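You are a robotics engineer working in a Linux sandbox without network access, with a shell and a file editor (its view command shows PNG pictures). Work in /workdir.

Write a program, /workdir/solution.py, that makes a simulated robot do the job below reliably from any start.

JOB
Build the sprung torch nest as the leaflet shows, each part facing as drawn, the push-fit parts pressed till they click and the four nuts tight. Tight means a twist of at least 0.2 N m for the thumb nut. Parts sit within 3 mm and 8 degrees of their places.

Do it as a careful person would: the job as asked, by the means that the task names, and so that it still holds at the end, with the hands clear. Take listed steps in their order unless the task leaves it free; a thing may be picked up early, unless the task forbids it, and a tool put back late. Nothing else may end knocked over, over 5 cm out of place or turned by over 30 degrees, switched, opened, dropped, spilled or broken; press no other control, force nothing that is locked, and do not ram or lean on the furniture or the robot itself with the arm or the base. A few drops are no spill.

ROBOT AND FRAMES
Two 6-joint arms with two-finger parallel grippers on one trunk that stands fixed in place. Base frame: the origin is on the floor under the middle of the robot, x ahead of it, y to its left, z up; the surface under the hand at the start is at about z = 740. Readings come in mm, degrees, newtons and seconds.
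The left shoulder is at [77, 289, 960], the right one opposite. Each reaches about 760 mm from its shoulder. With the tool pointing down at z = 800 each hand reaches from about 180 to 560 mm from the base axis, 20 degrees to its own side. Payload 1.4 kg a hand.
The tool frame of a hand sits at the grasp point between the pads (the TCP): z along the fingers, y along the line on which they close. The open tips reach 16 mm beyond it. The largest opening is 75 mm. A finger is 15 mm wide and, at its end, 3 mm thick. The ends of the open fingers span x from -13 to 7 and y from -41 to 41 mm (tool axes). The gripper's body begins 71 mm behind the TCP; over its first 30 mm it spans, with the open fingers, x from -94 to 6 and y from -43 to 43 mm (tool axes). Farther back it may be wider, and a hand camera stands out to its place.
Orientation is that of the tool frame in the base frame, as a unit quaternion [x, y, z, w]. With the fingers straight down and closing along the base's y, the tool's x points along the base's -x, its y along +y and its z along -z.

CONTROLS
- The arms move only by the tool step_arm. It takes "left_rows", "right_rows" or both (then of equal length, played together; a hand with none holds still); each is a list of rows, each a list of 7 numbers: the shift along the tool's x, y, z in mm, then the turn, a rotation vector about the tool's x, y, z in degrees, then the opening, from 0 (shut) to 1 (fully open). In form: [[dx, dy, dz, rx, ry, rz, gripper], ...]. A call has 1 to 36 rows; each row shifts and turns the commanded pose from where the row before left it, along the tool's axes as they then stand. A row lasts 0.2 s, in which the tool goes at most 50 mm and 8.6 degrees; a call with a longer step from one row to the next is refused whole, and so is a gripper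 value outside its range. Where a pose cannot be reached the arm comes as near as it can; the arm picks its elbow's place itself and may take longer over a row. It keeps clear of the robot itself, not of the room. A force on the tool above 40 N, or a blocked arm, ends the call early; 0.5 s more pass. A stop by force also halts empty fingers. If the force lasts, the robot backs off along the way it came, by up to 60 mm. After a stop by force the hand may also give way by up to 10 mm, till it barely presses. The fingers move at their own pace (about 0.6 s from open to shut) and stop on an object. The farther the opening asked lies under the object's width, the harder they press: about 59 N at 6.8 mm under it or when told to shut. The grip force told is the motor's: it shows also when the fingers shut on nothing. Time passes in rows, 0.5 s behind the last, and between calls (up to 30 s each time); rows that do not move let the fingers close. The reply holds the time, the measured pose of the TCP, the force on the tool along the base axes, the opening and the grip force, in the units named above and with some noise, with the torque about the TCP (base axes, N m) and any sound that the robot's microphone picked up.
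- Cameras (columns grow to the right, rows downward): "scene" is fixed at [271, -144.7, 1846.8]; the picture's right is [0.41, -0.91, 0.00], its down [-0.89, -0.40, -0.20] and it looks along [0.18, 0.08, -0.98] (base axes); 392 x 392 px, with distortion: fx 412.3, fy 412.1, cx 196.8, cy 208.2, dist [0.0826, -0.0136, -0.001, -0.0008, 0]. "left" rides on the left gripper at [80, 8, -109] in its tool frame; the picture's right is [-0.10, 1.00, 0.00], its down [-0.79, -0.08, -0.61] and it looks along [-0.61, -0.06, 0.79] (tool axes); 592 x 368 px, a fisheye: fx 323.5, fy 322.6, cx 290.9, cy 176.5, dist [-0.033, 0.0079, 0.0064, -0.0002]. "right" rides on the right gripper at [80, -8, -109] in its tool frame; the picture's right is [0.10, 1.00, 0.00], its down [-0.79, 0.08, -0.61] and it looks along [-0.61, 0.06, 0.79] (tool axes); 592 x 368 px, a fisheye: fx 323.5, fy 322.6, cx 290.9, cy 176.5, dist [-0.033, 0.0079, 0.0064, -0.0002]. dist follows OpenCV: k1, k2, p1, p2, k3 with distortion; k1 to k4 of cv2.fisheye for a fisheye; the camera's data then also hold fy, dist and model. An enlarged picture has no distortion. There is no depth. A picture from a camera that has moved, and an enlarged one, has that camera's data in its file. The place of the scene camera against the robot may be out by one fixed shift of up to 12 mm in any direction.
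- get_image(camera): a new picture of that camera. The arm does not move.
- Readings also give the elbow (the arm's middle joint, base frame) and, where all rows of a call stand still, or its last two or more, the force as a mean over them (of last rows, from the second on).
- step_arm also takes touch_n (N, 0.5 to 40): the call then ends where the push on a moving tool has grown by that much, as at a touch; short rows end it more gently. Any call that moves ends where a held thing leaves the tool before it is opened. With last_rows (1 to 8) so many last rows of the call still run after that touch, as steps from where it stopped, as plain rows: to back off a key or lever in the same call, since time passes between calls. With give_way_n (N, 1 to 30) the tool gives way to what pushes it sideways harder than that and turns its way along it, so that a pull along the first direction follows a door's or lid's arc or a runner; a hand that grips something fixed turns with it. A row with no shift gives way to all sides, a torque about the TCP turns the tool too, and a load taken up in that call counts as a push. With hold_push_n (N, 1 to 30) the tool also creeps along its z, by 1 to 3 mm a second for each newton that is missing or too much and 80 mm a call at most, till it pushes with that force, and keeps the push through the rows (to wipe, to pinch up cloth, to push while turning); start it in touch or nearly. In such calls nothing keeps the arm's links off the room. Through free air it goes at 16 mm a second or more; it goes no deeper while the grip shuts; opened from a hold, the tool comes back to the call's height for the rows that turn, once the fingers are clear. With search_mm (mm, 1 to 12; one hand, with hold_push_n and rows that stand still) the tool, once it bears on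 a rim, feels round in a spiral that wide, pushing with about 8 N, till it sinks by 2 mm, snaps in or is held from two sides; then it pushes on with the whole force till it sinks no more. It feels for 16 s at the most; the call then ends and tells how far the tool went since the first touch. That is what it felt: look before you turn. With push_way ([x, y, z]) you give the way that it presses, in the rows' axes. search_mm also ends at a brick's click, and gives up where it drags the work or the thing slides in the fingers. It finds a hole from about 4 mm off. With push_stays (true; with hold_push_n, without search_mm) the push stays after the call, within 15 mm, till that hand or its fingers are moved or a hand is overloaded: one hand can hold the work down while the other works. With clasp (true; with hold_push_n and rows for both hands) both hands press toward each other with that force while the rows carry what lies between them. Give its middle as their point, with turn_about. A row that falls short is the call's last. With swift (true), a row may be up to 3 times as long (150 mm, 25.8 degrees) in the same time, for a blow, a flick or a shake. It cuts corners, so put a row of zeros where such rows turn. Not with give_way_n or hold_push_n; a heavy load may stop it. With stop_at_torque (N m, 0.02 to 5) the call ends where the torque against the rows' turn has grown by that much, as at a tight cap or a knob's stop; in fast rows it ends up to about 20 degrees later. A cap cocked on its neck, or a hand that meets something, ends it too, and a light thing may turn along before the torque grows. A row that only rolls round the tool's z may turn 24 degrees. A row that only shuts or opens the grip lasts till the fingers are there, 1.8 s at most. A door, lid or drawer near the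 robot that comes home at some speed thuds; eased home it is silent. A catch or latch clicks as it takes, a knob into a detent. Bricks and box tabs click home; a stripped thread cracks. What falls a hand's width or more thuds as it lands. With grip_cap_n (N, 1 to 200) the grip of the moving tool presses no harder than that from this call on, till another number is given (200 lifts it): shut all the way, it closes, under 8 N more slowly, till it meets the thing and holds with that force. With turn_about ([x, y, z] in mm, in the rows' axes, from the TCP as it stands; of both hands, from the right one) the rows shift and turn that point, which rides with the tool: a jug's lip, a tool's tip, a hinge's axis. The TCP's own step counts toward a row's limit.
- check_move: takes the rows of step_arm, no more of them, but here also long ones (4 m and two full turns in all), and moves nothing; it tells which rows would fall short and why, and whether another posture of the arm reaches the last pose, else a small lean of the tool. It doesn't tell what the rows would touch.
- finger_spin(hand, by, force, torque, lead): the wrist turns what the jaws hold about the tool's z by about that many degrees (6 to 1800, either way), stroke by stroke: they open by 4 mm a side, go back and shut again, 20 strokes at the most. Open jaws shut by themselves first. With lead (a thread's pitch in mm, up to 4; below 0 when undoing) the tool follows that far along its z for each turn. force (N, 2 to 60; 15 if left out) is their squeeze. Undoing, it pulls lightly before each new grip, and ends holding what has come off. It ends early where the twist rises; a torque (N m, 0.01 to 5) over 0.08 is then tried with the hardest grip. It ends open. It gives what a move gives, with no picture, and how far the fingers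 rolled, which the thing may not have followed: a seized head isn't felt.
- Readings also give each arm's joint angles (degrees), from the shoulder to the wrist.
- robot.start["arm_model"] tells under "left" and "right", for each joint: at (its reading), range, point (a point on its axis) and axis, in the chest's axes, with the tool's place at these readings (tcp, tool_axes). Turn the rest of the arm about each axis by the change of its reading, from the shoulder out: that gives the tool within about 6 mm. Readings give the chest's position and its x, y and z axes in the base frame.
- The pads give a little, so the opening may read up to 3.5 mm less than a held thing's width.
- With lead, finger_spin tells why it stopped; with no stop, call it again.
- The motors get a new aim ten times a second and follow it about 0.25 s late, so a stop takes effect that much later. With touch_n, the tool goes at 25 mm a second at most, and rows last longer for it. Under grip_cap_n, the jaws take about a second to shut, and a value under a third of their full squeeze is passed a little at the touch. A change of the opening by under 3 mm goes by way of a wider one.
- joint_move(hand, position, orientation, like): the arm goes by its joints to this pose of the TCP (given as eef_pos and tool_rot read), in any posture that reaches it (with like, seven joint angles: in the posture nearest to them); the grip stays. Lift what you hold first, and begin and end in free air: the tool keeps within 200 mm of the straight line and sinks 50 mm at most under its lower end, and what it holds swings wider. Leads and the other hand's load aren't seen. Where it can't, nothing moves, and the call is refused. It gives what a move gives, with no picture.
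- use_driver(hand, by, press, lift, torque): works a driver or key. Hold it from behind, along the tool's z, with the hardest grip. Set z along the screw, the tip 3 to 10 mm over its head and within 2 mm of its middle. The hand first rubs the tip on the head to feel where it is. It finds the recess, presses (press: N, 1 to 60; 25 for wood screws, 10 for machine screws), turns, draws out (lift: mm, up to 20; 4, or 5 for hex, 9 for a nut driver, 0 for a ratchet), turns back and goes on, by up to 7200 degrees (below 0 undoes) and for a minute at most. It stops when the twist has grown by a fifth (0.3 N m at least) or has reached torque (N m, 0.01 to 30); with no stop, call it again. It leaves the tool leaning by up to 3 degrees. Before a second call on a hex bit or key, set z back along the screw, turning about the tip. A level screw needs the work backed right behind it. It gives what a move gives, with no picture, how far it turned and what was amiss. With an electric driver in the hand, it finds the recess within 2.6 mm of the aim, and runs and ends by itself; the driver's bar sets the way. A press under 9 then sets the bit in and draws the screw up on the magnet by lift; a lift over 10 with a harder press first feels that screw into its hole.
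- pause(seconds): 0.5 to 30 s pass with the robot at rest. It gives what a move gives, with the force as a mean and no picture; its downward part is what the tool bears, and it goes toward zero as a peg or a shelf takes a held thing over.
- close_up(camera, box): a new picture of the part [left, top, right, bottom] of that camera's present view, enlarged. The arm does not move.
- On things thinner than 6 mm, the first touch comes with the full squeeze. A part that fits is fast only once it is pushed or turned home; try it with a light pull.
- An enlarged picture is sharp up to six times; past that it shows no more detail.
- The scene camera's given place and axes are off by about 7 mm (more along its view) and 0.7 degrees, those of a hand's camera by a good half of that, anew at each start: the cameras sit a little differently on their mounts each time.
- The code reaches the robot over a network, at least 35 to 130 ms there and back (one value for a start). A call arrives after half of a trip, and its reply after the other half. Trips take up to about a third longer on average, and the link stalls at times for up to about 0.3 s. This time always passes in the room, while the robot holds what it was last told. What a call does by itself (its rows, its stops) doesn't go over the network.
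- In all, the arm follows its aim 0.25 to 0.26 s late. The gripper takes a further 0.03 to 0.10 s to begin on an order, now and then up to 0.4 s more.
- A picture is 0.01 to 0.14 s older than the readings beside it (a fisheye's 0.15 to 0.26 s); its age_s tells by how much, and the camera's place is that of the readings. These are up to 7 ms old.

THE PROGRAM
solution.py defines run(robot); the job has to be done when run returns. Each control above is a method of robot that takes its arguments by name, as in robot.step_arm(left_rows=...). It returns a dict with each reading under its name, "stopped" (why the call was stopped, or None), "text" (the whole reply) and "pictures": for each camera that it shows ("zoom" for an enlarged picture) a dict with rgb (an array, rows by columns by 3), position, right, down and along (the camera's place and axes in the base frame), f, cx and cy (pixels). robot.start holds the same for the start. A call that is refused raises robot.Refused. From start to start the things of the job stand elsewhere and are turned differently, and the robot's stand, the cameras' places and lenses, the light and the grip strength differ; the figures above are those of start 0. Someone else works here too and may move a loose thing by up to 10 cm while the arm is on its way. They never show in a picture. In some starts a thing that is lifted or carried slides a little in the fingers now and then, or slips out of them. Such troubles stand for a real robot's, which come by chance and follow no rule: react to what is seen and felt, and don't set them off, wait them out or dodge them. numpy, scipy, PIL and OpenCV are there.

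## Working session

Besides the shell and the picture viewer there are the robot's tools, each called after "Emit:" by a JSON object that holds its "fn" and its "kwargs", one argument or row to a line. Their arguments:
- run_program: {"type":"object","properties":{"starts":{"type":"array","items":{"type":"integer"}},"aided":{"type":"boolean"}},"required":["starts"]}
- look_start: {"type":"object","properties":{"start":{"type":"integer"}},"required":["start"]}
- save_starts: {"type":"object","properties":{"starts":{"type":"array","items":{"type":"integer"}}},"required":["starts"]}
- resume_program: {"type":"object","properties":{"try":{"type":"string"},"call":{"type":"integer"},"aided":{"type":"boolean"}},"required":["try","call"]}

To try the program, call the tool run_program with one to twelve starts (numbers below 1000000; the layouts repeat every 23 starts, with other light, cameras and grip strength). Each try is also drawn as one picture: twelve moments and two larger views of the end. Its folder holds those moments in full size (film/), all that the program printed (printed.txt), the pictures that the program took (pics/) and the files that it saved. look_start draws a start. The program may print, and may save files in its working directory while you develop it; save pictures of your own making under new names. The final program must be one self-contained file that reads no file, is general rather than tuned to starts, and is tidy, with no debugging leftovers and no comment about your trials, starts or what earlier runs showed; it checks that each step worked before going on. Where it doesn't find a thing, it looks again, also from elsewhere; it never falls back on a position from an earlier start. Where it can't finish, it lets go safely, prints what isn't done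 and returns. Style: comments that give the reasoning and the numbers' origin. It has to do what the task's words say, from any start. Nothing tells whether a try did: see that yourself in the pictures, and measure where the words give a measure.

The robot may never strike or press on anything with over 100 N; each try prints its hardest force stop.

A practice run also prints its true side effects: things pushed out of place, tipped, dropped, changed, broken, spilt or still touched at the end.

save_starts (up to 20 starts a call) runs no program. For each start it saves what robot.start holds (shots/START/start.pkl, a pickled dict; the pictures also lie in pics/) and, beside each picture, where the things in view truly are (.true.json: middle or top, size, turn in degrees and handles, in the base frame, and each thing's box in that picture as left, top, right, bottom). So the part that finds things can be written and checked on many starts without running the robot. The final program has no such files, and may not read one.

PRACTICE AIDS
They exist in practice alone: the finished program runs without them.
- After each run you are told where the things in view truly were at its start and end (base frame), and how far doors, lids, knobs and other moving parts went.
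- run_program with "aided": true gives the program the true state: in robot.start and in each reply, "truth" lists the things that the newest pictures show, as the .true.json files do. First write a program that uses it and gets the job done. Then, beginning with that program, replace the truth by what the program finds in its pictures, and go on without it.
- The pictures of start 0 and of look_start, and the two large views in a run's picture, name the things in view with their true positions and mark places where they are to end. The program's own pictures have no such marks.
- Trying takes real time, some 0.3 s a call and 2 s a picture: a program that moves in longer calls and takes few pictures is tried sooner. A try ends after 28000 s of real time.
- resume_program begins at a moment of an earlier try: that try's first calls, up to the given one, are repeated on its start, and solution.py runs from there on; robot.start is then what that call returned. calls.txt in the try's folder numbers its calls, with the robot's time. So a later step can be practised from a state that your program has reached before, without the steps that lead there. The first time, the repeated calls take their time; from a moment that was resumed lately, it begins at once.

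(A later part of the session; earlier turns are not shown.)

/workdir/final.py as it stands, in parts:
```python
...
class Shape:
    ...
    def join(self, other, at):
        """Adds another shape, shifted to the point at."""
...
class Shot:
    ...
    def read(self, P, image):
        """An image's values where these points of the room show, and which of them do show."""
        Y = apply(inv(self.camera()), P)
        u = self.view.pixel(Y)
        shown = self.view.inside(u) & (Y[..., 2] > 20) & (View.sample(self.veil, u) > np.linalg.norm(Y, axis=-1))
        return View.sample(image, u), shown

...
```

```bash
cd /workdir; sed -n 1,260p src/70_see.py
```

```text
# ---------------------------------------------------------------- finding things

def likeness(hues, hue):
    """How well colours match a part's, 0 to 1. A colour is given against the bench's as the
    logarithms of red over green, of blue over green, and of green."""
    red, blue, bright = np.moveaxis(hues, -1, 0)
    if hue is None:                     # white: 0.06 redder than the mint bench, and no darker
        return np.clip((red - 0.02) / 0.025, 0, 1) * np.clip((bright + 0.25) / 0.2, 0, 1) * (red < 0.2) * (blue > -0.08)
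    off = np.abs(wrap(np.degrees(np.arctan2(blue, red)) - hue))
    band = 7 if -90 < hue < -60 else 14         # brass and yellow lie only 10 degrees apart
    return np.clip((np.hypot(red, blue) - 0.12) / 0.15, 0, 1) * np.clip(2 - 2 * off / band, 0, 1)


def bareness(hues):
    return np.clip((0.05 - hues[..., 0]) / 0.02, 0, 1) * (np.hypot(hues[..., 0], hues[..., 1]) < 0.1)


def log_colours(view):
    L = np.log(view.rgb + 8)
    return np.dstack([L[..., 0] - L[..., 1], L[..., 2] - L[..., 1], L[..., 1]])


class Shot:
    """A hand camera's whole picture, with the posture in which it was taken."""

    def __init__(self, arm, pic):
        self.arm, self.q, self.view = arm, arm.q.copy(), View(pic)
        self.fingers = gripper_shape(arm.width), inv(arm.mount())
        self.veil = np.where(self.view.silhouette(*self.fingers, 5), 0, 1e4).astype(np.float32)     # how far each pixel can see

    def camera(self, x=None):
        return self.arm.tool(self.q, x) @ self.arm.mount(x)

    def read(self, P, image):
        """An image's values where these points of the room show, and which of them do show."""
        Y = apply(inv(self.camera()), P)
        u = self.view.pixel(Y)
        shown = self.view.inside(u) & (Y[..., 2] > 20) & (View.sample(self.veil, u) > np.linalg.norm(Y, axis=-1))
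        return View.sample(image, u), shown

    def shows(self, shape, T):
        """The share of a thing's edges that lie in the picture and not behind the hand."""
        return self.read(apply(T, shape.edges[::20, :3]), self.view.rgb)[1].mean()

    def hues(self):
        """Colours against the bench's, which fills most of the space in front of the robot.
        Brightness is taken against the bench nearby, as lamps and shadows vary it."""
        hues = log_colours(self.view)
        values, shown = self.read(plane(300, 700, -300, 300, 12, 0), hues)
        hues -= np.median(values[shown], 0)
        bare = ((np.hypot(hues[..., 0], hues[..., 1]) < 0.05) & (hues[..., 2] > -0.5)).astype(np.float32)
        hues[..., 2] -= cv2.GaussianBlur(hues[..., 2] * bare, (0, 0), 15) / (cv2.GaussianBlur(bare, (0, 0), 15) + 0.01)
        return hues

    def search(self, shape, T, span, cover=(), scales=(1,), best=2):
        """The best fit of a large thing that may be far from T."""
        fits, cover = [], [self.fingers] + [(s, inv(self.camera()) @ W) for s, W in cover]
        for scale in scales:
            start = inv(self.camera()) @ T
            start[:3, 3] *= scale
            fits += [refine([self.view], shape, S, [30, 30, 30, 6, 6, 6], cover, 8) for S in slide(self.view, shape, start, span, cover, best)]
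        return max(fits, key=lambda f: f.share)


def plane(x0, x1, y0, y1, step, height):
    X, Y = np.meshgrid(np.arange(x0, x1, step), np.arange(y0, y1, step), indexing="ij")
    return np.stack([X, Y, np.full(X.shape, TABLE + height)], -1)


class Map:
    """The bench from above as a set of pictures shows it, as far as the arms reach."""
    CELL = 4.0
    AREA = (200, 840, -540, 440, CELL)

    def __init__(self, shots):
        self.shots, self.grid = shots, plane(*self.AREA, 0)
        self.hues, self.layers = [s.hues() for s in shots], {}

    def hide(self, shape, T):
        """What lies behind a large thing is unknown, not absent."""
        for shot in self.shots:
            S = inv(shot.camera()) @ T
            nearest = np.linalg.norm(apply(S, np.vstack(shape.skins)), axis=1).min()
            np.minimum(shot.veil, nearest, out=shot.veil, where=shot.view.silhouette(shape, S, 2))
        self.layers = {}

    def layer(self, height, measure):
        """The mean of a measure of colour over the pictures that show each cell; near ones count more."""
        if height not in self.layers:
            P = self.grid + UP * height
            reads = [s.read(P, hues) for s, hues in zip(self.shots, self.hues)]
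            self.layers[height] = [(values, shown * 300 ** 2 / ((P - s.camera()[:3, 3]) ** 2).sum(-1))
                                   for s, (values, shown) in zip(self.shots, reads)]
        seen = self.layers[height]
        return (sum(measure(values) * w for values, w in seen) / (sum(w for _, w in seen) + 0.15)).astype(np.float32)

    def mean_over(self, layer, inside):
        """The layer's mean over the region inside(x, y) round each cell."""
        k = np.arange(-38, 39) * self.CELL
        region = inside(*np.meshgrid(k, k, indexing="ij")).astype(np.float32)
        return cv2.filter2D(layer, -1, region / region.sum(), borderType=cv2.BORDER_CONSTANT)

    @staticmethod
    def peaks(score, apart, most):
        tops = np.argwhere(score >= cv2.dilate(score, np.ones((apart, apart))))
        return sorted(map(tuple, tops), key=lambda k: -score[k])[:most]

    def slabs(self, most):
        """Likely poses of the base and the plate: dark oblongs with bright bench round them."""
        dark = self.layer(8, lambda hues: np.clip(-(hues[..., 2] + 0.35) / 0.15, -1, 1))
        yaws, scores = np.arange(0, 180, 6), []
        for yaw in np.radians(yaws):
            def out(x, y):
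                return np.maximum(np.abs(x * math.cos(yaw) + y * math.sin(yaw)) - 105, np.abs(y * math.cos(yaw) - x * math.sin(yaw)) - 50)
            scores.append(self.mean_over(dark, lambda x, y: out(x, y) < 0) - self.mean_over(dark, lambda x, y: np.abs(out(x, y) - 24) < 12))
        scores = np.array(scores)
        return [pose(self.grid[k], yaw=yaws[scores[(slice(None), *k)].argmax()]) for k in self.peaks(scores.max(0), 19, most)]

    def candidates(self, kind):
        """Likely places of a small part, best first: its colour stands there at all its heights,
        has bare bench round it and has the part's outline."""
        r, white = min(kind.radius, np.nanmin(kind.widths) / 2 + 2), kind.hue is None
        inner = r - 7 if kind is RING else 0
        heights = {TUBE: (12, 22, 45, 70), BUSH: (12,), SWITCH: (6, 12)}.get(kind, [z for z in (6, 12, 22) if z < kind.height])
        layers = [self.layer(z, lambda hues: likeness(hues, kind.hue)) for z in heights]
        score = np.min([self.mean_over(m, lambda x, y: (np.hypot(x, y) >= inner) & (np.hypot(x, y) <= r)) for m in layers], 0)

        def round_about(layer, way=0, wide=180):
            return self.mean_over(layer, lambda x, y: (np.abs(np.hypot(x, y) - kind.radius - 13) < 6)
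                                  & (np.abs(wrap(np.degrees(np.arctan2(y, x)) - way)) <= wide))
        # A wall or a neighbour may fill a quarter of the surroundings.
        alike = np.sort([round_about(layers[0], way, 23) for way in range(0, 360, 45)], 0)[:6].mean(0)
        bare = round_about(self.layer(6, bareness)) / (round_about(self.layer(6, lambda hues: 1)) + 0.01)
        score = (score - alike * (1.5 if kind is BUSH else 0.5)) * np.clip((bare - 0.15) / 0.3, 0, 1)
        # The look-alikes (another kit's caps and washers, the walls, the leaflet) match by a little less than this.
        least = {RED: 0.68, BLUE: 0.68, RING: 0.6, TUBE: 0.52, BUSH: 0.61}.get(kind, 0.3)
        found = [((self.edge_match if white else self.colour_match)(kind, pose(self.grid[k])), k)
                 for k in self.peaks(score, 1 + 2 * int(kind.radius / 3), len(kind.seats) + 4 + 7 * white) if score[k] > (0.3 if white else 0.18)]
        log(kind.name, [(round(float(m), 2), round(float(score[k]), 2), self.grid[k][:2]) for m, k in found])  #D
        return [pose(self.grid[k]) for match, k in sorted(found, key=lambda c: -c[0] ** 2 * score[c[1]]) if match > least]

    def showing(self, kind, T):
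        """The pictures in which a part at T would show, nearest first, each with its pose, its pixels and the hidden ones."""
        for shot, hues in sorted(zip(self.shots, self.hues), key=lambda pair: norm((pair[0].camera() - T)[:3, 3])):
            S = inv(shot.camera()) @ T
            mask, hidden = shot.view.silhouette(kind.shape, S), shot.veil < norm(apply(S, UP * kind.height / 2))
            if mask.sum() >= 60 and (mask & hidden).sum() < 0.25 * mask.sum():
                yield shot, hues, S, mask, hidden

    def edge_match(self, kind, T):
        """The share of a white part's edges that the best two pictures show; its colour is also the walls'."""
        shares = []
        for shot, _, S, _, _ in itertools.islice((s for s in self.showing(kind, T) if s[0].shows(kind.shape, T) > 0.6), 4):
            near = slide(shot.view, kind.shape, S, 8, [shot.fingers])[0]
            shares.append(refine([shot.view], kind.shape, near, [8, 8, 2, 1, 1, 0.1], [shot.fingers], 2, S).share)
        return float(np.mean(sorted(shares + [0.35])[-2:]))

    def colour_match(self, kind, T):
        """The intersection over the union of a part's outline with its colour, in the best three pictures."""
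        scores = []
        for shot, hues, _, mask, hidden in self.showing(kind, T):
            x, y, w, h = cv2.boundingRect(mask.astype(np.uint8))
            window = np.s_[max(0, y - 7):y + h + 7, max(0, x - 7):x + w + 7]
            colour = ((likeness(hues[window], kind.hue) > 0.4) & ~hidden[window]).astype(np.float32)
            common = cv2.matchTemplate(colour, mask[y:y + h, x:x + w].astype(np.float32), cv2.TM_CCORR).max()
            scores.append(common / (mask.sum() + colour.sum() - common))
        return float(np.mean(sorted(scores)[-3:])) if scores else 0.3


class Eyes:
    # Viewpoints for the left hand (place, heading, tilt), mirrored for the right. They stay 190 mm over
    # the bench and no farther out than the shoulders, as nothing is known yet of walls or tall things.
    TOUR = [((300, 240, 950), 0, 3), ((480, 240, 965), 0, 15), ((430, 170, 930), -45, 25), ((490, 60, 965), -15, 22), ((330, 50, 950), -15, 8)]
    DETOUR = [((275, 110, 930), -15, -8), ((400, 130, 930), 45, 8), ((510, 150, 930), 25, 20), ((515, 240, 930), -15, 14),
              ((420, 270, 935), -30, 0), ((330, 250, 930), -70, 0)]

    def __init__(self, robot, arms, bench, go):
        self.robot, self.arms, self.bench, self.belief, self.go = robot, arms, bench, bench.belief, go
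        self.lens = {arm: View(robot.start["pictures"][arm.side]) for arm in arms}

    def shot(self, arm):
        return Shot(arm, arm.listen(self.robot.get_image(camera=arm.side))["pictures"][arm.side])

    def zoom(self, arm, P, margin):
        """An enlarged picture of these points of the room; 100 pixels give the most detail there is."""
        lens = self.lens[arm]
        u = lens.pixel(apply(inv(arm.camera()), P))
        side = int(np.clip(np.ptp(u, axis=0).max() + 2 * margin, 100, lens.size[1]))
        left, top = np.clip((u.min(0) + u.max(0) - side) / 2, 0, lens.size - side).astype(int).tolist()
        return View(arm.listen(self.robot.close_up(camera=arm.side, box=[left, top, left + side, top + side]))["pictures"]["zoom"])

    def cover(self, arm, skip=None, held=None, grip=None):
        """What may stand in front of a thing, in the camera's frame."""
        C = inv(arm.camera())
        others = [(shape, C @ T) for shape, T in self.bench.standing(held) if shape is not skip[0] or norm((T - skip[1])[:3, 3]) > 10]
        others = [(shape, T) for shape, T in others if norm(T[:3, 3]) < norm((C @ skip[1])[:3, 3]) + 130]
        return others + [(gripper_shape(arm.width), inv(arm.mount()))] + ([(held.kind.shape, inv(arm.mount()) @ grip)] if held else [])

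    def tour(self, views):
        shots = []
        for arm, side in zip(self.arms, (1, -1)):
            for (x, y, z), heading, tilt in views:
                self.go(arm, pose((x, side * y, z), attitude(side * heading, tilt)), arm.FULL)
                shots.append(self.shot(arm))
        return shots

    def survey(self):
        """Calibrates both arms and finds the kit."""
        for arm in self.arms:
            view, fingers, T = self.lens[arm], gripper_shape(arm.width), inv(arm.mount())
            fits = [refine([view], fingers, S, [5, 5, 5, 0.3, 0.3, 0.3], (), 8, T) for S in slide(view, fingers, T, 35, (), 4)]
            self.belief.learn(lambda x: inv(arm.mount(x)), max(fits, key=lambda f: f.share))
        shots = self.tour(self.TOUR)
        if not self.calibrate(shots):
            shots += self.tour(self.DETOUR)
            if not self.calibrate(shots):
                raise Trouble("the nest base is not to be seen")
        self.find_front(shots)
        if not self.take_stock(shots):
            self.take_stock(shots + self.tour(self.DETOUR))

    def survey_again(self, near=None):
        """Finds the nest and the loose parts anew, after something was not where it had been, near this point."""
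        shots = []
        for arm, T in [] if near is None else self.bench.viewpoints(near)[:3]:
            self.go(arm, T, arm.FULL)
            shots.append(self.shot(arm))
        shots += self.tour(self.TOUR)
        self.find_nest(shots)
        known = [t for t in self.bench.things if not t.fitted]
        self.bench.things[:] = [t for t in self.bench.things if t.fitted]
        if not self.take_stock(shots, known):
            self.take_stock(shots + self.tour(self.DETOUR))

    def find_nest(self, shots):
        """Looks for the nest where it was, then up to 110 mm round about."""
        shape, W = self.bench.nest, self.belief.base()
        shots = sorted(shots, key=lambda s: -s.shows(shape, W))[:2]
        for moves in [(0, 0, 0)], itertools.product((-75, 0, 75), (-75, 0, 75), (-15, 0, 15)):
            fits = []
            for x, y, yaw in moves:
                B = W @ pose((x, y, 0), yaw=yaw)
                cover = [(t.kind.shape, B @ t.T) for t in self.bench.things if t.fitted and t not in self.bench.members]
                fits += [(shot, shot.search(shape, B, 45, cover, best=1)) for shot in shots]
            shot, fit = max(fits, key=lambda f: f[1].share * f[0].shows(shape, f[0].camera() @ f[1].T))
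            B = shot.camera() @ fit.T
            log('nest', round(fit.share, 2), mmdeg(inv(W) @ B))  #D
            # The plate hides many of the base's edges, so a poorer match counts if it lies where the nest was.
            if fit.share > min(0.5, 0.3 + 0.01 * norm((B - W)[:3, 3])):
                self.belief.put_base(B, (5, 5, 0.03))
                return

    def learn_base(self, shot, fit, gate=40.0):
        return self.belief.learn(lambda x: inv(shot.camera(x)) @ self.belief.base(x), fit, gate)

    def calibrate(self, shots):
        """The base is a known shape on a level bench: each picture of it tells how that arm errs."""
        starts = []
        for arm in self.arms:
            own = [s for s in shots if s.arm is arm]
```

```bash
cd /workdir; sed -n 260,503p src/70_see.py
```

```text
            own = [s for s in shots if s.arm is arm]
            tries = [(s, s.search(BASE, T, 40, scales=(0.93, 1, 1.07), best=1)) for T in Map(own).slabs(2)
                     for s in sorted(own, key=lambda s: -s.shows(BASE, T))[:2]]
            starts.append(max(tries, key=lambda t: t[1].share * t[0].shows(BASE, t[0].camera() @ t[1].T)))
        log('first fits', [f.share for _, f in starts])  #D
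        if min(fit.share for _, fit in starts) < 0.6:           # the plate matches the base's edges by 0.45
            return False
        self.belief.put_base(starts[0][0].camera() @ starts[0][1].T, Belief.LOOSE)
        for first, fit in starts:
            if abs(wrap(yaw_of(first.camera() @ fit.T) - yaw_of(self.belief.base()))) > 90:
                fit = first.search(BASE, first.camera() @ fit.T @ pose(yaw=180), 4, best=1)
            own, before = [s for s in shots if s.arm is first.arm], (self.belief.x.copy(), self.belief.P.copy())
            # A middling match may have stuck to the wrong edges. If better ones contradict it, the best of them leads instead.
            first, rival = max(self.learn_from(first, fit, own), key=lambda pair: pair[1].share, default=(first, fit))
            if rival.share > fit.share:
                self.belief.x, self.belief.P = before
                self.learn_from(first, rival, own)
        return True

    def learn_from(self, first, fit, shots):
        """Takes in one fit of the base, then those of the other pictures. Gives the ones that don't agree."""
        rejected = []
        self.learn_base(first, fit)
        for shot in sorted((s for s in shots if s is not first), key=lambda s: -s.shows(BASE, self.belief.base())):
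            self.belief.fade(shot.arm, math.inf)
            if shot.shows(BASE, self.belief.base()) > 0.6:
                fit = shot.search(BASE, self.belief.base(), 25)
                if fit.share > 0.55 and not self.learn_base(shot, fit):
                    rejected.append((shot, fit))
                log('  base', shot.arm.side, round(fit.share, 2), round(self.belief.surprise))  #D
        self.belief.fade(first.arm, math.inf)
        return rejected

    def find_front(self, shots):
        """The front is the long side with the white label in its middle."""
        scores = []
        for B in (self.belief.base(), self.belief.base() @ pose(yaw=180)):
            ratios = []
            for shot in shots:
                eye = apply(inv(B), shot.camera()[:3, 3]) - [0, -52, 8]
                values, shown = shot.read(apply(B, [(x, -52, z) for x in np.linspace(-80, 80, 41) for z in (5, 8, 11)]), shot.view.tint[..., 0].copy())
                if -eye[1] > 0.25 * norm(eye) and shown.mean() > 0.9:
                    values = values.reshape(41, 3).max(1)
                    ratios.append(np.median(values[15:26]) / np.median(np.r_[values[:8], values[-8:]]))
            scores.append(max(ratios) if ratios else 1.4)       # a side not seen may well be the one
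        log('front', scores)  #D
        if scores[1] > scores[0]:
            self.belief.x[50] += math.pi

    def find_plate(self, chart):
        fits = []
        for T in chart.slabs(3):
            if norm(T[:3, 3] - self.belief.base()[:3, 3]) > 80:
                for shot in sorted(chart.shots, key=lambda s: -s.shows(PLATE.shape, T) / norm(s.camera()[:3, 3] - T[:3, 3]) ** 0.5)[:2]:
                    fits += [(shot, shot.search(PLATE.shape, T @ pose(yaw=a), 12, best=1)) for a in (0, 180)]
        shot, fit = max(fits, key=lambda f: f[1].share, default=(None, Fit(None)))
        if fit.share < 0.45:
            return []
        W = shot.camera() @ fit.T
        return [pose((*W[:2, 3], TABLE), yaw=yaw_of(W) + (0 if big_boss_side(shot.view, fit.T) > 0 else 180))]

    def take_stock(self, shots, known=()):
        """Enters the parts that these pictures show and that aren't listed yet. Those known from
        before stay where they were unless the pictures show enough others. True if none is missing."""
        chart, things = Map(shots), self.bench.things
        for shape, T in self.bench.standing():
            chart.hide(shape, T)
        for kind in (PLATE, TUBE, RING, SENSOR, SWITCH, BUFFER, RED, BLUE, NUT, BUSH):      # large ones hide small ones
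            missing = len(kind.seats) - sum(t.kind is kind for t in things)
            found = [Thing(kind, T) for T in ([] if not missing else self.find_plate(chart) if kind is PLATE else chart.candidates(kind))]
            for thing in found + [t for t in known if t.kind is kind]:
                T = thing.T
                if missing and (self.bench.gaps(T[None, :3, 3] + UP * 12)[0] > 8 or T[2, 3] > TABLE + 10):
                    things.append(thing)
                    thing.looked_at |= kind is PLATE
                    missing -= 1
                    if kind.radius > 19:
                        chart.hide(kind.shape, T)
        self.bench.fence_in()
        self.bench.sorted_out = False
        log('stock', [(t.kind.name, t.T[:2, 3]) for t in things])  #D
        return len(things) == sum(len(kind.seats) for kind in LEAFLET)

    def locate(self, arm, thing):
        """Measures a loose thing that the hand hovers over. False if it isn't where it should be."""
        kind, C = thing.kind, arm.camera()
        prior, cover = inv(C) @ thing.T, self.cover(arm, (kind.shape, thing.T))
        if kind is PLATE:
            view = self.shot(arm).view
        else:
            view = self.zoom(arm, apply(thing.T, np.vstack(kind.shape.skins)), 38)
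        span = 34 * view.focal[0] / View.BARE
        slack, fits = [15, 15, 3, 1, 1, 10 if kind in (SWITCH, SENSOR, PLATE) else 0.1], []
        yaws = range(0, 360, 15) if kind in (SWITCH, SENSOR) and not thing.looked_at else (0,)
        for scales in (1,), (0.95, 1.05), (0.9, 1.1):       # from a new posture, the distance may be out by a tenth
            turned = [pose(scale * prior[:3, 3], prior[:3, :3]) @ pose(yaw=yaw) for yaw in yaws for scale in scales]
            starts = sorted(((*slide(view, kind.shape, T, span, cover[-1:], 1, True, 18)[0], T) for T in turned), key=lambda s: -s[1])
            fits += [refine([view], kind.shape, S, slack, cover, 4, pose(prior[:3, 3], T[:3, :3])) for S, _, T in starts[:8]]
            fit = max(fits, key=lambda f: f.share)
            if fit.share > 0.8:
                break
        lead = 0
        if kind in (SWITCH, SENSOR):    # their cases look alike from both ends; the roller or the connector decides
            turned = refine([view], kind.shape, fit.T @ pose(yaw=180), slack, cover, 2)
            lead = fit.share - turned.share + thing.lead * thing.looked_at
            lead += lamp(view, fit.T) - lamp(view, turned.T) if kind is SENSOR else 0
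            log('  facing', round(fit.share, 2), round(turned.share, 2), round(lead, 2))  #D
            fit = fit if lead > 0 else turned
        W = C @ fit.T
        log('locate', kind.name, np.array([f.share for f in fits]), W[:3, 3] - thing.T[:3, 3], 'z', round(W[2, 3] - TABLE, 1), 'yaw', round(yaw_of(W)), 'lean', round(lean_of(W), 1))  #D
        show('locate', view, [(kind.shape, fit.T, cover)], dict(kind=kind.name, C=C, prior=prior, T=fit.T, width=arm.width, mount=arm.mount()))  #D
        # A neighbour of another size fits only poorly, or above or below the bench.
        if fit.share < 0.4 + 0.004 * norm((W - thing.T)[:3, 3]) or abs(W[2, 3] - thing.T[2, 3]) > 8 or lean_of(W) > 5:
            return False
        thing.T = pose(W[:3, 3], yaw=yaw_of(W) if kind in (SWITCH, SENSOR, PLATE) else yaw_of(thing.T))
        thing.looked_at, thing.lead = True, abs(lead)
        return True

    def inspect(self, thing):
        """Measures a loose thing from high above, where the tube's slot shows whichever way it faces. False if it isn't found."""
        kind, votes, edges = thing.kind, np.zeros(360), thing.kind.shape.edges[:, :3]
        for arm, T in self.bench.viewpoints(thing.T[:3, 3] + UP * 0.55 * kind.height)[:4]:
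            self.go(arm, T, arm.FULL)
            thing.looked_at = False
            if not self.locate(arm, thing):
                continue
            if kind is not TUBE:
                return True
            view, prior = self.zoom(arm, apply(thing.T, edges[edges[:, 2] > 100]), 10), inv(arm.camera()) @ thing.T
            fits = [refine([view], kind.shape, S, [5, 5, 5, 1, 1, 0.1], (), 1.5) for S in [prior] + slide(view, kind.shape, prior, 24, (), 2)]
            votes += np.roll(notches(view, max(fits, key=lambda f: f.share).T), round(yaw_of(thing.T)))
            best = votes.argmax()
            rival = np.roll(votes, -best)[12:-12].max()
            log('slot', best, round(votes[best], 1), round(rival, 1))  #D
            if votes[best] > 4 + 2.5 * rival:
                thing.T = pose(thing.T[:3, 3], yaw=best)
                return True
        return False

    def in_hand(self, arm, thing, grip, views=None, touching=False):
        """Where the held thing sits in the tool's frame; it may have slid between the pads."""
        kind, M = thing.kind, inv(arm.mount())
        views = views or [self.shot(arm).view if kind is PLATE else self.zoom(arm, apply(arm.tool() @ grip, np.vstack(kind.shape.skins)), 12)]
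        cover, prior = [(gripper_shape(arm.width), M)], M @ grip
        if kind is PLATE:
            fit = find_near(views[-1], kind.shape, prior, [10, 10, 10, 4, 4, 4], cover)
        else:
            fits = []
            for slid in np.arange(0, kind.height / 3, 6):       # the longer the part, the farther it can slide along the fingers
                starts = [middle := shifted(prior, slid * M[:3, 2])]
                for scale in (0.97, 1, 1.03):
                    starts += slide(views[0], kind.shape, pose(scale * middle[:3, 3], prior[:3, :3]), 9 * views[0].focal[0] / View.BARE, cover, 2, steps=14)
                # The part stood upright when it was grasped, which tells its lean better than a grazing view does.
                # Only the tube is long enough to show the lean that comes with a slide.
                lean, reach = (3, 5) if slid and kind is TUBE else (0.5, 2)
                fits += [refine(views, kind.shape, S, [3, 3, 3, lean, lean, 0.5], cover, reach, middle) for S in starts]
                fit = max(fits, key=lambda f: f.share - 0.012 * min(10, norm((f.T - prior)[:3, 3])))
                if fit.share > 0.62:
                    break
            # A socket's edges spoil the measure of distance, so the old one stands unless the part has slid.
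            if touching and norm(np.cross(unit(prior[:3, 3]), fit.T[:3, 3])) < 1.2:
                fit.T[:3, 3] *= norm(prior[:3, 3]) / norm(fit.T[:3, 3])
        log('in hand', kind.name, round(fit.share, 2), mmdeg(inv(grip) @ inv(M) @ fit.T))  #D
        show('hand', views[0], [(kind.shape, fit.T, cover)], dict(kind=kind.name, C=arm.camera(), prior=M @ grip, T=fit.T, width=arm.width, mount=arm.mount()))  #D
        return inv(M) @ fit.T if fit.share > 0.35 else None

    def sight(self, arm, spot, held=None, grip=None, touching=False):
        """Measures the nest from where the hand is, with a close look at these points of it.
        Gives the pictures and the held thing's pose in the tool's frame."""
        arm.rest()
        shot, W, shape = self.shot(arm), self.belief.base(), self.bench.nest
        P = apply(W, spot)
        if held and held.kind is not PLATE:
            skin = np.vstack(held.kind.shape.skins)
            P = np.vstack([P, apply(arm.tool() @ grip, skin[skin[:, 2] < 40])])
        views = [self.zoom(arm, P, 12), shot.view]
        if held:
            grip = self.in_hand(arm, held, grip, views if held.kind.radius > 19 else views[:1], touching)
            if grip is None:
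                raise Missing(f"the {held.kind.name} is not as it was between the fingers")
        cover, prior = self.cover(arm, (shape, W), held, grip), inv(arm.camera()) @ W
        slack, plate = [6, 6, 4, 1.5, 1.5, 1.5], self.bench.seated(PLATE, PLATE.seats[0])
        if held and held.kind is PLATE: log('  edges', len(shot.view.trace(shape, prior, cover)[0]))  #D
        if held and held.kind is PLATE and len(shot.view.trace(shape, prior, cover)[0]) < 30:
            return views, grip          # the plate hides the base, so the last measure stands
        if plate and plate.home and plate not in self.bench.members:
            # Of the base, only the posts' ends show now. The plate isn't centred yet, but leads to them within 2 mm.
            lid = find_near(shot.view, PLATE.shape, prior @ plate.T, slack, self.cover(arm, (PLATE.shape, W @ plate.T), held, grip))
            starts, slack = [lid.T @ inv(plate.T)], [2, 2, 1, 0.5, 0.5, 1]
        else:
            starts = [prior, find_near(shot.view, shape, prior, slack, cover).T]
        fit = max((refine(views, shape, S, slack, cover, reach, starts[0]) for S in starts for reach in (1.2, 3, 5)), key=lambda f: f.share)
        log('sight', round(fit.share, 2), mmdeg(inv(prior) @ fit.T))  #D
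        show('sight', views[1], [(shape, fit.T, cover)], dict(T=fit.T)); show('sightz', views[0], [(shape, fit.T, cover)])  #D
        # Dark edges on dark leave a true match as low as 0.35; a false one that good lies farther off.
        if fit.share < 0.3 + 0.01 * norm((fit.T - prior)[:3, 3]):
            raise Missing("the nest is not where it was")
        self.belief.loosen(0.3, 0.1)
        self.learn_base(shot, fit, math.inf)
        log('  surprise', round(self.belief.surprise), mmdeg(inv(inv(arm.camera()) @ self.belief.base()) @ fit.T))  #D
        return views, grip

    def examine(self, arm, thing):
        """How far a fitted part is from where it should be, as a pose in its own frame; None if it isn't there."""
        kind = thing.kind
        views, _ = self.sight(arm, apply(thing.T, np.vstack(kind.shape.skins)))
        views = views if kind.radius > 19 else views[:1]
        prior, cover = inv(arm.camera()) @ self.bench.where(thing), self.cover(arm, (kind.shape, self.bench.where(thing)))
        fits = []
        for aside in (1.5 if kind is PLATE else 0.4, 2.0):      # at first the post or socket is trusted to centre it
            for z in (0, -2, 2, 4, 6.5):
                S = prior @ pose(UP * z)
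                S = slide(views[0], kind.shape, S, 6 * views[0].focal[0] / View.BARE, cover, steps=14)[0] if aside == 2 else S
                fits.append(refine(views, kind.shape, S, [aside, aside, 4, 1, 1, 0.1 if kind.round else 1.5], cover, 2.5, prior))
            fit = max(fits, key=lambda f: f.share)
            if fit.share > 0.6:
                break
        log('examine', kind.name, round(fit.share, 2), mmdeg(inv(prior) @ fit.T))  #D
        show('examine', views[0], [(kind.shape, fit.T, cover)], dict(kind=kind.name, C=arm.camera(), prior=prior, T=fit.T, width=arm.width, mount=arm.mount()))  #D
        return inv(prior) @ fit.T if fit.share > 0.4 else None


def big_boss_side(view, T):
    """Positive if the plate's wider boss is at +x of its pose T: only it is bright 19.5 mm from its middle."""
    a = np.linspace(0, 2 * math.pi, 24, endpoint=False)
    ring = np.c_[19.5 * np.cos(a), 19.5 * np.sin(a), np.full(24, 16.5)]
    right, left = (View.sample(view.tint, view.pixel(apply(T, ring + [x, 0, 0])))[:, 0] for x in (52, -52))
    return np.percentile(right, 30) - np.percentile(left, 30)


def lamp(view, T):
    """How red the sensor's yellow top is where its pose T puts the lamp, beside the connector's end."""
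    rgb = View.sample(view.rgb, view.pixel(apply(T, plane(-11.5, -6, -17.5, -12, 0.5, 17.2 - TABLE))))
    return np.percentile((rgb[..., 0] - rgb[..., 1]) / (rgb[..., 0] + rgb[..., 1] + 16), 90)


def notches(view, T):
    """For each whole degree of the tube's turn from its pose T, how well the rim shows the slot there:
    the rim's even colour breaks off and comes back 35 degrees on."""
    a = np.radians(np.arange(360))
    rim = np.mean([View.sample(view.tint, view.pixel(apply(T, np.c_[r * np.sin(a), -r * np.cos(a), np.full(360, TUBE_TOP)])))
                   for r in (18.8, 19.3, 19.8)], 0)
    step = np.linalg.norm(np.roll(rim, -2, 0) - np.roll(rim, 2, 0), axis=1)
    return np.sqrt(np.roll(step, 17) * np.roll(step, -17))
```

```bash
cd /workdir; sed -n 85,176p src/30_view.py; cat dev/tx.py dev/ed.py; sed -n 1,90p runs/056_start107/out.txt | cut -c1-200 | grep -v "base \(left\|right\)"
```

```text
    def contrast(self, u, n, tone, steps):
        """Strength of an edge at each of these steps along each normal, in grey levels a pixel."""
        at = u[:, None] + steps[:, None] * n[:, None]
        slope = (self.sample(self.tint, at + 0.75 * n[:, None]) - self.sample(self.tint, at - 0.75 * n[:, None])) / 1.5
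        return np.linalg.norm(slope, axis=-1) * (slope[..., 0] * tone[:, None] >= 0)


class Fit:
    """A fitted pose in the camera's frame, the share of the edges that were found where it puts
    them, and the information matrix of a nudge in the shape's own frame."""

    def __init__(self, T, share=0.0, info=None):
        self.T, self.share, self.info = T, share, np.zeros((6, 6)) if info is None else info


def refine(views, shape, T, slack, cover=(), reach=4.0, prior=None):
    """Moves a shape till its edges lie on those of the pictures, all from one camera place.
    slack: expected error of the prior pose, three mm and three degrees in the shape's frame.
    reach: how far from the edges T may be, in pixels of the bare camera."""
    prior = T if prior is None else prior
    hold = np.diag(1 / np.r_[slack[:3], np.radians(slack[3:])] ** 2)
    fit = Fit(T)
    for far in [reach * k for k in (1, 0.7, 0.45, 0.3, 0.2) if reach * k > 1] + [1.0, 0.7, 0.7]:
        rows = []
        for view in views:
            P, u, n, tone, weight = view.trace(shape, T, cover)
            if len(P) < 8:
                continue
            zoom = view.focal[0] / View.BARE
            span = max(2.0, far * zoom)
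            steps = np.arange(-span - 0.5, span + 0.6, 0.5)
            g = view.contrast(u, n, tone, steps)
            # The strongest peak wins, with a leaning to near ones; a parabola gives its exact place.
            peak = (g[:, 1:-1] >= g[:, :-2]) & (g[:, 1:-1] > g[:, 2:])
            vote = np.sqrt(g[:, 1:-1]) * peak * np.exp(-0.7 * (steps[1:-1] / span) ** 2)
            k, i = vote.argmax(1) + 1, np.arange(len(g))
            lo, mid, hi = g[i, k - 1], g[i, k], g[i, k + 1]
            s = steps[k] + 0.25 * (lo - hi) / np.minimum(lo - 2 * mid + hi, -1e-6)
            seen = np.clip((mid - 1.5) / 4, 0, 1) * (vote.max(1) > 0)      # grain reaches about 1.5
            Y = apply(T, P)
            pull = np.stack([((view.pixel(Y + 0.01 * T[:3, a]) - u) * n).sum(1) / 0.01 for a in range(3)], 1)
            # Points of one picture err together, so a whole picture counts as some 40 of them.
            sigma = 0.25 + 0.09 * zoom
            rows.append((np.c_[pull, np.cross(P, pull)] / sigma, s * (seen > 0) / sigma, seen, weight,
                         weight * min(1, 40 / weight.sum()), np.full(len(s), max(1.2, 0.3 * span / sigma))))
        if not rows:
            return Fit(T)
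        A, r, seen, weight, count, scale = (np.concatenate(c) for c in zip(*rows))
        off, x = six(inv(prior) @ T), np.zeros(6)
        for _ in range(4):
            w = count * seen / (1 + ((r - A @ x) / scale) ** 2) ** 2
            info = A.T @ (A * w[:, None])
            x = np.linalg.solve(info + hold, A.T @ (w * r) - hold @ off)
        T = T @ nudge(x)
        fit = Fit(T, float((weight * np.minimum(1, 2 * seen) * (np.abs(r - A @ x) < 2.2)).sum() / weight.sum()), info)
    return fit


def slide(view, shape, T, span, cover=(), best=1, scored=False, steps=28):
    """Finds a shape up to span pixels from where T puts it: its outline is slid over the picture.
    Gives the best few poses, each T swung about the camera."""
    _, u, n, tone, weight = view.trace(shape, T, cover, 5 * steps)
    if len(u) < 8:
        return [(T, 0.0) if scored else T]
    step = max(1.0, span / steps)
    soft = cv2.GaussianBlur(view.tint, (0, 0), 0.6 * step)
    grid = np.arange(-span, span + 0.1, step)
    d = np.stack(np.meshgrid(grid, grid), -1)
    at = u + d[:, :, None]
    slope = view.sample(soft, at + step * n) - view.sample(soft, at - step * n)
    g = np.linalg.norm(slope, axis=-1) * (slope[..., 0] * tone >= 0)
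    score = ((g / (g + 15)) * view.inside(at) * weight).sum(-1).astype(np.float32)
    tops = np.argwhere(score >= cv2.dilate(score, np.ones((5, 5))))
    tops = sorted(tops, key=lambda k: -score[tuple(k)])[:best]
    mid = view.ray(u.mean(0))
    poses = [pose(R=turn(np.cross(mid, view.ray(u.mean(0) + d[tuple(k)])))) @ T for k in tops]
    return [(S, score[tuple(k)] / weight.sum()) for S, k in zip(poses, tops)] if scored else poses


def find_near(view, shape, T, slack, cover):
    """The best fit of a large thing within some millimetres of T. Long parallel edges let a fit
    stick to the wrong ones, so it starts from more and more places till the match is good."""
    fits = []
    for step, good in ((0, 0.6), (3.5, 0.42), (8, 0)):
        starts = [T @ pose((x, y, 0)) for x, y in rect(step, step)] if step else [T]
        starts += slide(view, shape, T, 14 + 3 * step, cover)
        fits += [refine([view], shape, S, slack, cover, 10, T) for S in starts]
        fit = max(fits, key=lambda f: f.share - 0.004 * norm((f.T - T)[:3, 3]))
        if fit.share > good:
            break
    return fit
import sys,re
# tx.py run from to: compact call list
t=open('/workdir/runs/%s/texts.txt'%sys.argv[1]).read(); a,b=int(sys.argv[2]),int(sys.argv[3])
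for blk in t.split('\n#')[0:]:
    blk=blk.lstrip('#'); n=int(blk.split()[0])
    if a<=n<=b:
        head=blk.split('\n')[0]; side='left' if 'left' in head else 'right'
        if 'step_arm' not in head: continue
        g=lambda k:(re.search(side+'_'+k+r': (.*)',blk) or [0,''])[1]
        rest=[l[:70] for l in blk.split('\n') if l.startswith(('stopped','heard')) or 'reach' in l]
        print(n,side[0],re.search(r'rows.: (\d+)',head)[1],g('eef_pos'),'F',g('wrist_force'),'M',g('moment'),'w',g('gripper_width'),*rest)
def sub(f,a,b,n=1):
    f='/workdir/src/'+f if '/' not in f else f
    s=open(f).read(); assert s.count(a)>=1,(f,a); open(f,'w').write(s.replace(a,b) if n==0 else s.replace(a,b,n))
def between(f,a,b,new):
    f='/workdir/src/'+f if '/' not in f else f
    s=open(f).read(); i=s.index(a); j=s.index(b,i) if b else len(s); open(f,'w').write(s[:i]+new+s[j:])
[22 38s r49 c5] first fits [0.8095943503264936, 0.7807723431190423]
[22 38s r53 c6] front [1.4, np.float32(2.17181)]
[22 38s r58 c9] tube [(0.71, 0.82, array([ 624., -332.])), (0.44, 0.55, array([ 748., -108.])), (0.42, 0.51, array([752., -28.])), (0.23, 0.45, array([ 556., -488.])), (0.24, 0.43, array([ 816., -476.
[22 38s r58 c9] ring [(0.84, 0.86, array([ 668., -144.]))]
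[22 38s r59 c10] sensor [(0.77, 0.73, array([444.,  60.]))]
[22 38s r59 c10] limit switch [(0.53, 0.63, array([ 520., -304.]))]
[22 38s r60 c10] stop buffer [(0.75, 0.72, array([528., 260.])), (0.77, 0.72, array([340., -36.]))]
[22 38s r60 c10] red spring [(0.93, 0.87, array([488., 136.])), (0.94, 0.87, array([644., -48.])), (0.52, 0.65, array([464., 400.]))]
[22 38s r60 c10] blue spring [(0.9, 0.77, array([380.,  76.])), (0.87, 0.71, array([572.,  44.])), (0.59, 0.61, array([492., 344.]))]
[22 38s r60 c10] thumb nut [(0.73, 0.62, array([460., -28.])), (0.67, 0.59, array([ 416., -196.])), (0.49, 0.51, array([ 352., -276.])), (0.52, 0.48, array([ 468., -432.]))]
[22 38s r63 c11] guide bush [(0.88, 0.82, array([372., -92.])), (0.86, 0.81, array([ 520., -376.])), (0.79, 0.8, array([ 420., -400.])), (0.84, 0.75, array([ 676., -440.])), (0.47, 0.72, array([748., 
[22 38s r63 c11] stock [('plate', array([655.55, 118.6 ])), ('tube', array([ 624., -332.])), ('ring', array([ 668., -144.])), ('sensor', array([444.,  60.])), ('limit switch', array([ 520., -304.])), 
[22 38s r64 c12]   way ring [ 668. -144.] 6.3 1.2 ring 1.2
[22 38s r65 c12] leg ring right [ 425. -300.] (660,-143) h-10 t45 q[18 72 35 37 19 21] (418,-296) h-30 t45 q[  9  28 124  -5  26  30]
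[24 53s r74 c13] locate ring [0.66 0.93 0.53] [4.85 6.12 2.06] z 2.1 yaw 0 lean 0.4
[28 59s r79 c13] in hand ring 0.81 [ 2.   1.6 -0.1  0.3 -0.2  0. ]
[28 59s r79 c13]   at grasp [ 0.8 -0.7 -2.1  0.1 -0.1  0.1] [-0.71 -2.05  0.92]
[29 61s r80 c13]   width 54.7 (np.float64(56.0), np.float64(56.0))
[31 69s r90 c14] in hand ring 0.98 [ 0.   0.5  0.1  0.3 -0.1 -0. ]
[32 71s r92 c14]   put down [-2.1 -2.3 -3.3 -0.2  0.1 -0. ]
[34 73s r100 c17] leg limit switch right last (516,-304) h-0 t25 q[ 0 45 80 35 -1  0] (550,-109) h20 t25 q[21 58 51 51  0  1]
[36 80s r107 c18]   facing 0.86 0.61 0.25
[36 80s r107 c18] locate limit switch [0.86 0.38 0.57 0.62 0.28 0.22 0.28 0.23] [11.89 -1.02 -1.11] z -1.1 yaw 164 lean 0.2
[36 80s r107 c18] leg limit switch right last (527,-304) h-16 t30 q[ 1 45 82 29  8 15] (553,-112) h90 t30 q[ 16  71  25  80 -29 -71]
[38 84s r110 c18]   facing 0.93 0.58 0.6
[38 84s r110 c18] locate limit switch [0.93] [ 1.45  0.76 -0.12] z -1.2 yaw 164 lean 0.9
[42 90s r116 c19] in hand limit switch 0.89 [ 0.2 -0.6 -0.1  0.3 -0.1 -0.2]
[42 90s r116 c19]   at grasp [ 0.2 -1.   0.3 -0.2 -0.2  0.1] [-0.98  0.03 -0.33]
[43 91s r116 c19]   width 12.5 (np.float64(14.0), np.float64(14.0))
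[47 99s r128 c19] in hand limit switch 0.83 [ 0.5 -0.4  0.5 -0.2 -0.6 -0.1]
[47 99s r130 c20] sight 0.74 [-5.8  8.3  2.9 -0.1  0.4  0.2]
[47 99s r130 c20]   surprise 38 [-0.  0. -0. -0.  0.  0.]
[47 99s r130 c20]   seen [ 4.7 -7.2 20.4  0.4 -0.8 -0.4] clear 13.5 []
[51 104s r137 c20] in hand limit switch 0.89 [-0.2 -0.1 -0.2 -0.  -0.4  0.1]
[51 104s r140 c23] sight 0.38 [ 9.5 11.8  0.7  1.5  0.2  0.2]
Trouble with the limit switch: the nest is not where it was
[54 114s r148 c23] in hand limit switch 0.89 [-0.1  0.  -0.1 -0.  -0.3 -0.3]
[55 119s r151 c23]   put down [42.2 -4.7  2.1 -0.8 -9.5  0.1]
[79 161s r185 c23] nest 0.81 [ 1.6 -0.1  1.3 -0.1 -0.2 -0. ]
[79 161s r188 c26] tube [(0.76, 0.82, array([ 624., -332.])), (0.46, 0.56, array([ 752., -104.])), (0.47, 0.5, array([756., -24.])), (0.25, 0.46, array([ 540., -488.])), (0.35, 0.43, array([ 816., -46
[79 161s r189 c27] ring [(0.87, 0.83, array([ 424., -304.]))]
[79 161s r189 c27] sensor [(0.76, 0.72, array([448.,  60.]))]
[79 161s r189 c27] limit switch [(0.56, 0.66, array([ 412., -120.]))]
[79 161s r189 c27] stop buffer [(0.78, 0.71, array([344., -36.])), (0.78, 0.69, array([532., 260.]))]
[79 161s r190 c27] red spring [(0.94, 0.87, array([492., 136.])), (0.93, 0.85, array([648., -48.])), (0.53, 0.62, array([464., 400.]))]
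[79 161s r190 c27] blue spring [(0.85, 0.72, array([576.,  44.])), (0.89, 0.66, array([384.,  76.])), (0.59, 0.54, array([492., 344.]))]
[79 161s r190 c27] thumb nut [(0.67, 0.57, array([ 416., -196.])), (0.68, 0.56, array([464., -28.])), (0.71, 0.51, array([ 472., -432.])), (0.68, 0.5, array([ 352., -280.]))]
[79 161s r192 c29] guide bush [(0.85, 0.84, array([ 524., -376.])), (0.87, 0.81, array([372., -92.])), (0.78, 0.81, array([ 420., -400.])), (0.78, 0.73, array([ 680., -440.])), (0.44, 0.69, array([752
[79 161s r192 c29] stock [('plate', array([658.44, 119.76])), ('tube', array([ 624., -332.])), ('ring', array([ 424., -304.])), ('sensor', array([448.,  60.])), ('limit switch', array([ 412., -120.]))
[79 161s r196 c32] leg limit switch right last (409,-122) h30 t25 q[ 26  34 100  26  -3  -4] (553,-109) h20 t25 q[21 59 48 53  0  1]
[81 173s r204 c33]   facing 0.89 0.62 0.26
[81 173s r204 c33] locate limit switch [0.89 0.5  0.41 0.45 0.24 0.23 0.22 0.28] [2.56 2.98 1.04] z 1.0 yaw -150 lean 0.4
[81 173s r204 c33] leg limit switch right last (413,-114) h-60 t25 q[31 45 78 63 24 91] (553,-108) h-0 t25 q[22 60 46 56  9 20]
[83 180s r208 c33]   facing 0.82 0.5 0.59
[83 180s r208 c33] locate limit switch [0.82] [-1.24 -1.67 -0.53] z 0.5 yaw -149 lean 0.3
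[87 185s r213 c33] in hand limit switch 0.72 [-0.3  0.3 -0.3 -0.1 -0.1 -0.2]
[87 185s r213 c33]   at grasp [-0.5  0.5 -1.8 -0.1 -0.2  0.1] [ 0.53 -0.29  1.85]
[88 187s r214 c33]   width 27.0 (np.float64(28.0), np.float64(28.0))
[92 193s r221 c33] in hand limit switch 0.83 [-0.6  0.4  0.1  0.8  0.4 -0.3]
[92 193s r222 c34] sight 0.76 [-2.6 -1.3 -0.6  0.3  0.  -0.5]
[92 193s r222 c34]   surprise 2 [ 0.  0. -0.  0.  0.  0.]
[92 193s r222 c34]   seen [ 3.3  1.6 21.5  0.4  0.2  0.2] clear 14.6 []
[92 193s r222 c34]   peck
[93 202s r231 c34]   heard: snap
[94 204s r233 c34]   SEATED limit switch [-0.4 -0.9 -0.2 -0.7  0.7  0.7] ['snap']
[97 208s r236 c35] leg stop buffer right last (340,-39) h40 t30 q[ 42  31 109  15   0   2] (553,-57) h29 t30 q[25 59 49 46 -3 -3]
[99 213s r240 c35] locate stop buffer [0.97] [-0.53  5.62  3.05] z 3.0 yaw 0 lean 0.5
[103 218s r244 c35] in hand stop buffer 0.97 [-1.3  0.1 -0.5  0.5  0.1 -0. ]
[103 218s r244 c35]   at grasp [-1.6 -0.9  0.6 -0.  -0.  -0.1] [-0.92  1.67  0.23]
[104 220s r245 c35]   width 16.5 (np.float64(18.0), np.float64(18.0))
[108 226s r254 c35] in hand stop buffer 0.97 [-0.5  0.3  0.5  0.5  0.   0. ]
[108 226s r255 c36] sight 0.78 [-2.  -1.  -0.2  0.3  0.6  0.4]
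[108 226s r255 c36]   surprise 11 [-0.  0. -0.  0.  0.  0.]
[108 226s r255 c36]   seen [ 3.1 -2.  28.6  0.2 -0.  -0.1] clear 16.6 []
[112 231s r261 c36] in hand stop buffer 0.97 [ 0.1  0.  -0.   0.  -0.1  0. ]
[112 231s r262 c37] sight 0.79 [-1.5 -0.6 -0.1  0.1  0.2  0.1]
[112 231s r262 c37]   surprise 5 [-0.  0. -0.  0.  0.  0.]
[112 231s r262 c37]   seen [-0.2 -1.3 19.2  0.   0.  -0.1] clear 7.2 []
[112 231s r262 c37]   peck
[114 241s r271 c37]   heard: snap
[114 241s r271 c37]   SEATED stop buffer [-1.   0.2 -0.5  0.1  0.2  0.1] ['snap']
[117 245s r277 c39] leg stop buffer left [375.   0.] (531,253) h80 t40 q[-16  54  64  62 -41 -97] (371,5) h-50 t40 q[-45  30 117 -11   2   4]
[120 256s r284 c39] locate stop buffer [0.29 0.27 0.23 0.3  0.19] [-7.15 30.08  8.89] z 8.9 yaw 0 lean 0.3
Trouble with the stop buffer: the stop buffer is not where it should be
[152 321s r331 c40] nest 0.82 [ 2.4  2.5  0.7 -0.1  0.   0.2]
```

```bash
cd /workdir; python3 - <<'E'
import re
t=open('runs/056_start107/texts.txt').read()
for blk in t.split('\n#'):
    n=int(blk.lstrip('#').split()[0])
    if 43<=n<=60 and ('step_arm' in blk.split('\n')[0] or 'pause' in blk.split('\n')[0]):
        print('#',blk.split('\n')[0]); print('\n'.join(l for l in blk.split('\n')[1:] if not l.startswith(('left_','chest','right_elbow','right_finger','right_gripper'))))
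E
```

```text
# 43 step_arm {'right_rows': 1}
time: 90.9
right_eef_pos: [526.3, -301.3, 757.9]
right_tool_rot: [0.135, 0.967, -0.037, 0.214]
right_wrist_force: [0.1, -0.2, 0.8]
right_mean force: [-0.03, 0.24, -0.14]
right_moment: [-0.05, 0.01, 0.01]
right_joint angles: [1.2, 44.9, 0.0, 96.0, 15.1, 97.8, 15.4]
right joints allow a turn about the tool's z of: [100.0, -140.0]
# 44 step_arm {'right_rows': 30}
time: 97.7
right_eef_pos: [555.2, -114.1, 807.5]
right_tool_rot: [-0.673, 0.693, 0.204, 0.157]
right_wrist_force: [-12.2, -2.3, -1.3]
right_moment: [0.05, -0.09, 0.02]
right_joint angles: [15.6, 69.6, 0.0, 35.3, 70.0, 60.5, -71.4]
right joints allow a turn about the tool's z of: [10.0, -40.0]
# 45 pause {'seconds': 0.5}
time: 98.8
right_eef_pos: [552.1, -114.5, 804.6]
right_tool_rot: [-0.673, 0.694, 0.208, 0.15]
right_wrist_force: [-4.3, -0.9, 0.2]
right_mean force: [-3.77, -0.72, -0.03]
right_moment: [0.0, -0.03, -0.03]
right_joint angles: [15.7, 70.0, 0.0, 35.0, 70.7, 60.5, -71.4]
# 48 step_arm {'right_rows': 9}
time: 103.2
right_eef_pos: [556.9, -111.6, 797.6]
right_tool_rot: [-0.673, 0.692, 0.216, 0.149]
right_wrist_force: [2.8, 0.5, 0.2]
right_moment: [-0.07, -0.01, -0.01]
right_joint angles: [15.6, 76.4, 0.0, 24.1, 76.1, 59.9, -71.9]
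right joints allow a turn about the tool's z of: [0.0, -40.0]
# 49 pause {'seconds': 0.5}
time: 104.3
right_eef_pos: [554.3, -112.1, 794.6]
right_tool_rot: [-0.673, 0.692, 0.218, 0.144]
right_wrist_force: [5.8, 0.8, -1.8]
right_mean force: [5.98, 1.55, -0.39]
right_moment: [-0.06, 0.03, -0.01]
right_joint angles: [15.7, 76.4, 0.0, 24.7, 76.1, 59.9, -71.9]
# 52 step_arm {'right_rows': 1}
time: 107.7
right_eef_pos: [549.9, -113.3, 790.2]
right_tool_rot: [-0.671, 0.694, 0.223, 0.135]
right_wrist_force: [3.4, 1.3, -0.5]
right_moment: [-0.04, 0.07, -0.01]
right_joint angles: [15.7, 76.6, 0.0, 25.3, 76.4, 59.9, -71.9]
right joints allow a turn about the tool's z of: [0.0, -40.0]
# 53 step_arm {'right_rows': 25}
time: 113.5
right_eef_pos: [399.0, -133.2, 781.3]
right_tool_rot: [-0.256, 0.957, 0.049, 0.124]
right_wrist_force: [-14.9, -7.9, 17.3]
right_moment: [-0.05, -0.04, 0.02]
right_joint angles: [25.4, 32.4, 0.0, 110.2, 22.4, 87.1, -4.1]
right joints allow a turn about the tool's z of: [120.0, -110.0]
# 55 step_arm {'right_rows': 21}
time: 118.7
right_eef_pos: [411.1, -124.2, 764.8]
right_tool_rot: [-0.258, 0.955, 0.054, 0.133]
right_wrist_force: [-13.5, -7.3, 27.1]
right_moment: [0.02, -0.27, -0.01]
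right_joint angles: [25.7, 36.4, 0.0, 108.2, 19.2, 86.8, -4.1]
right joints allow a turn about the tool's z of: [120.0, -110.0]
# 56 step_arm {'right_rows': 1}
time: 119.5
right_eef_pos: [411.7, -126.6, 765.4]
right_tool_rot: [-0.258, 0.956, 0.052, 0.13]
right_wrist_force: [1.5, 1.3, 2.6]
right_moment: [-0.1, 0.02, -0.03]
right_joint angles: [25.4, 36.5, 0.0, 107.7, 20.0, 86.8, -4.4]
right joints allow a turn about the tool's z of: [120.0, -110.0]
# 57 step_arm {'right_rows': 1}
time: 120.7
right_eef_pos: [408.8, -126.7, 760.5]
right_tool_rot: [-0.259, 0.957, 0.053, 0.123]
right_wrist_force: [-0.9, -0.4, 0.9]
right_mean force: [-1.66, -0.77, 1.98]
right_moment: [0.01, 0.02, -0.02]
right_joint angles: [25.5, 37.3, 0.0, 107.7, 20.0, 86.7, -4.3]
right joints allow a turn about the tool's z of: [120.0, -110.0]
# 58 step_arm {'right_rows': 16}
time: 124.5
right_eef_pos: [295.6, -272.0, 985.4]
right_tool_rot: [0.0, 1.0, 0.0, 0.013]
right_wrist_force: [-1.1, 0.4, 0.9]
right_moment: [-0.05, 0.02, 0.04]
right_joint angles: [5.8, 0.5, 0.0, 102.6, 75.4, 90.1, 5.8]
right joints allow a turn about the tool's z of: [120.0, -130.0]
# 59 step_arm {'left_rows': 7}
time: 126.6
right_eef_pos: [295.6, -272.1, 985.4]
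right_tool_rot: [0.0, 1.0, 0.0, 0.013]
right_wrist_force: [-0.4, -0.4, 1.3]
right_moment: [-0.03, 0.01, 0.04]
right_joint angles: [5.8, 0.6, 0.0, 102.6, 75.4, 90.1, 5.8]
left joints allow a turn about the tool's z of: [140.0, -110.0]
```

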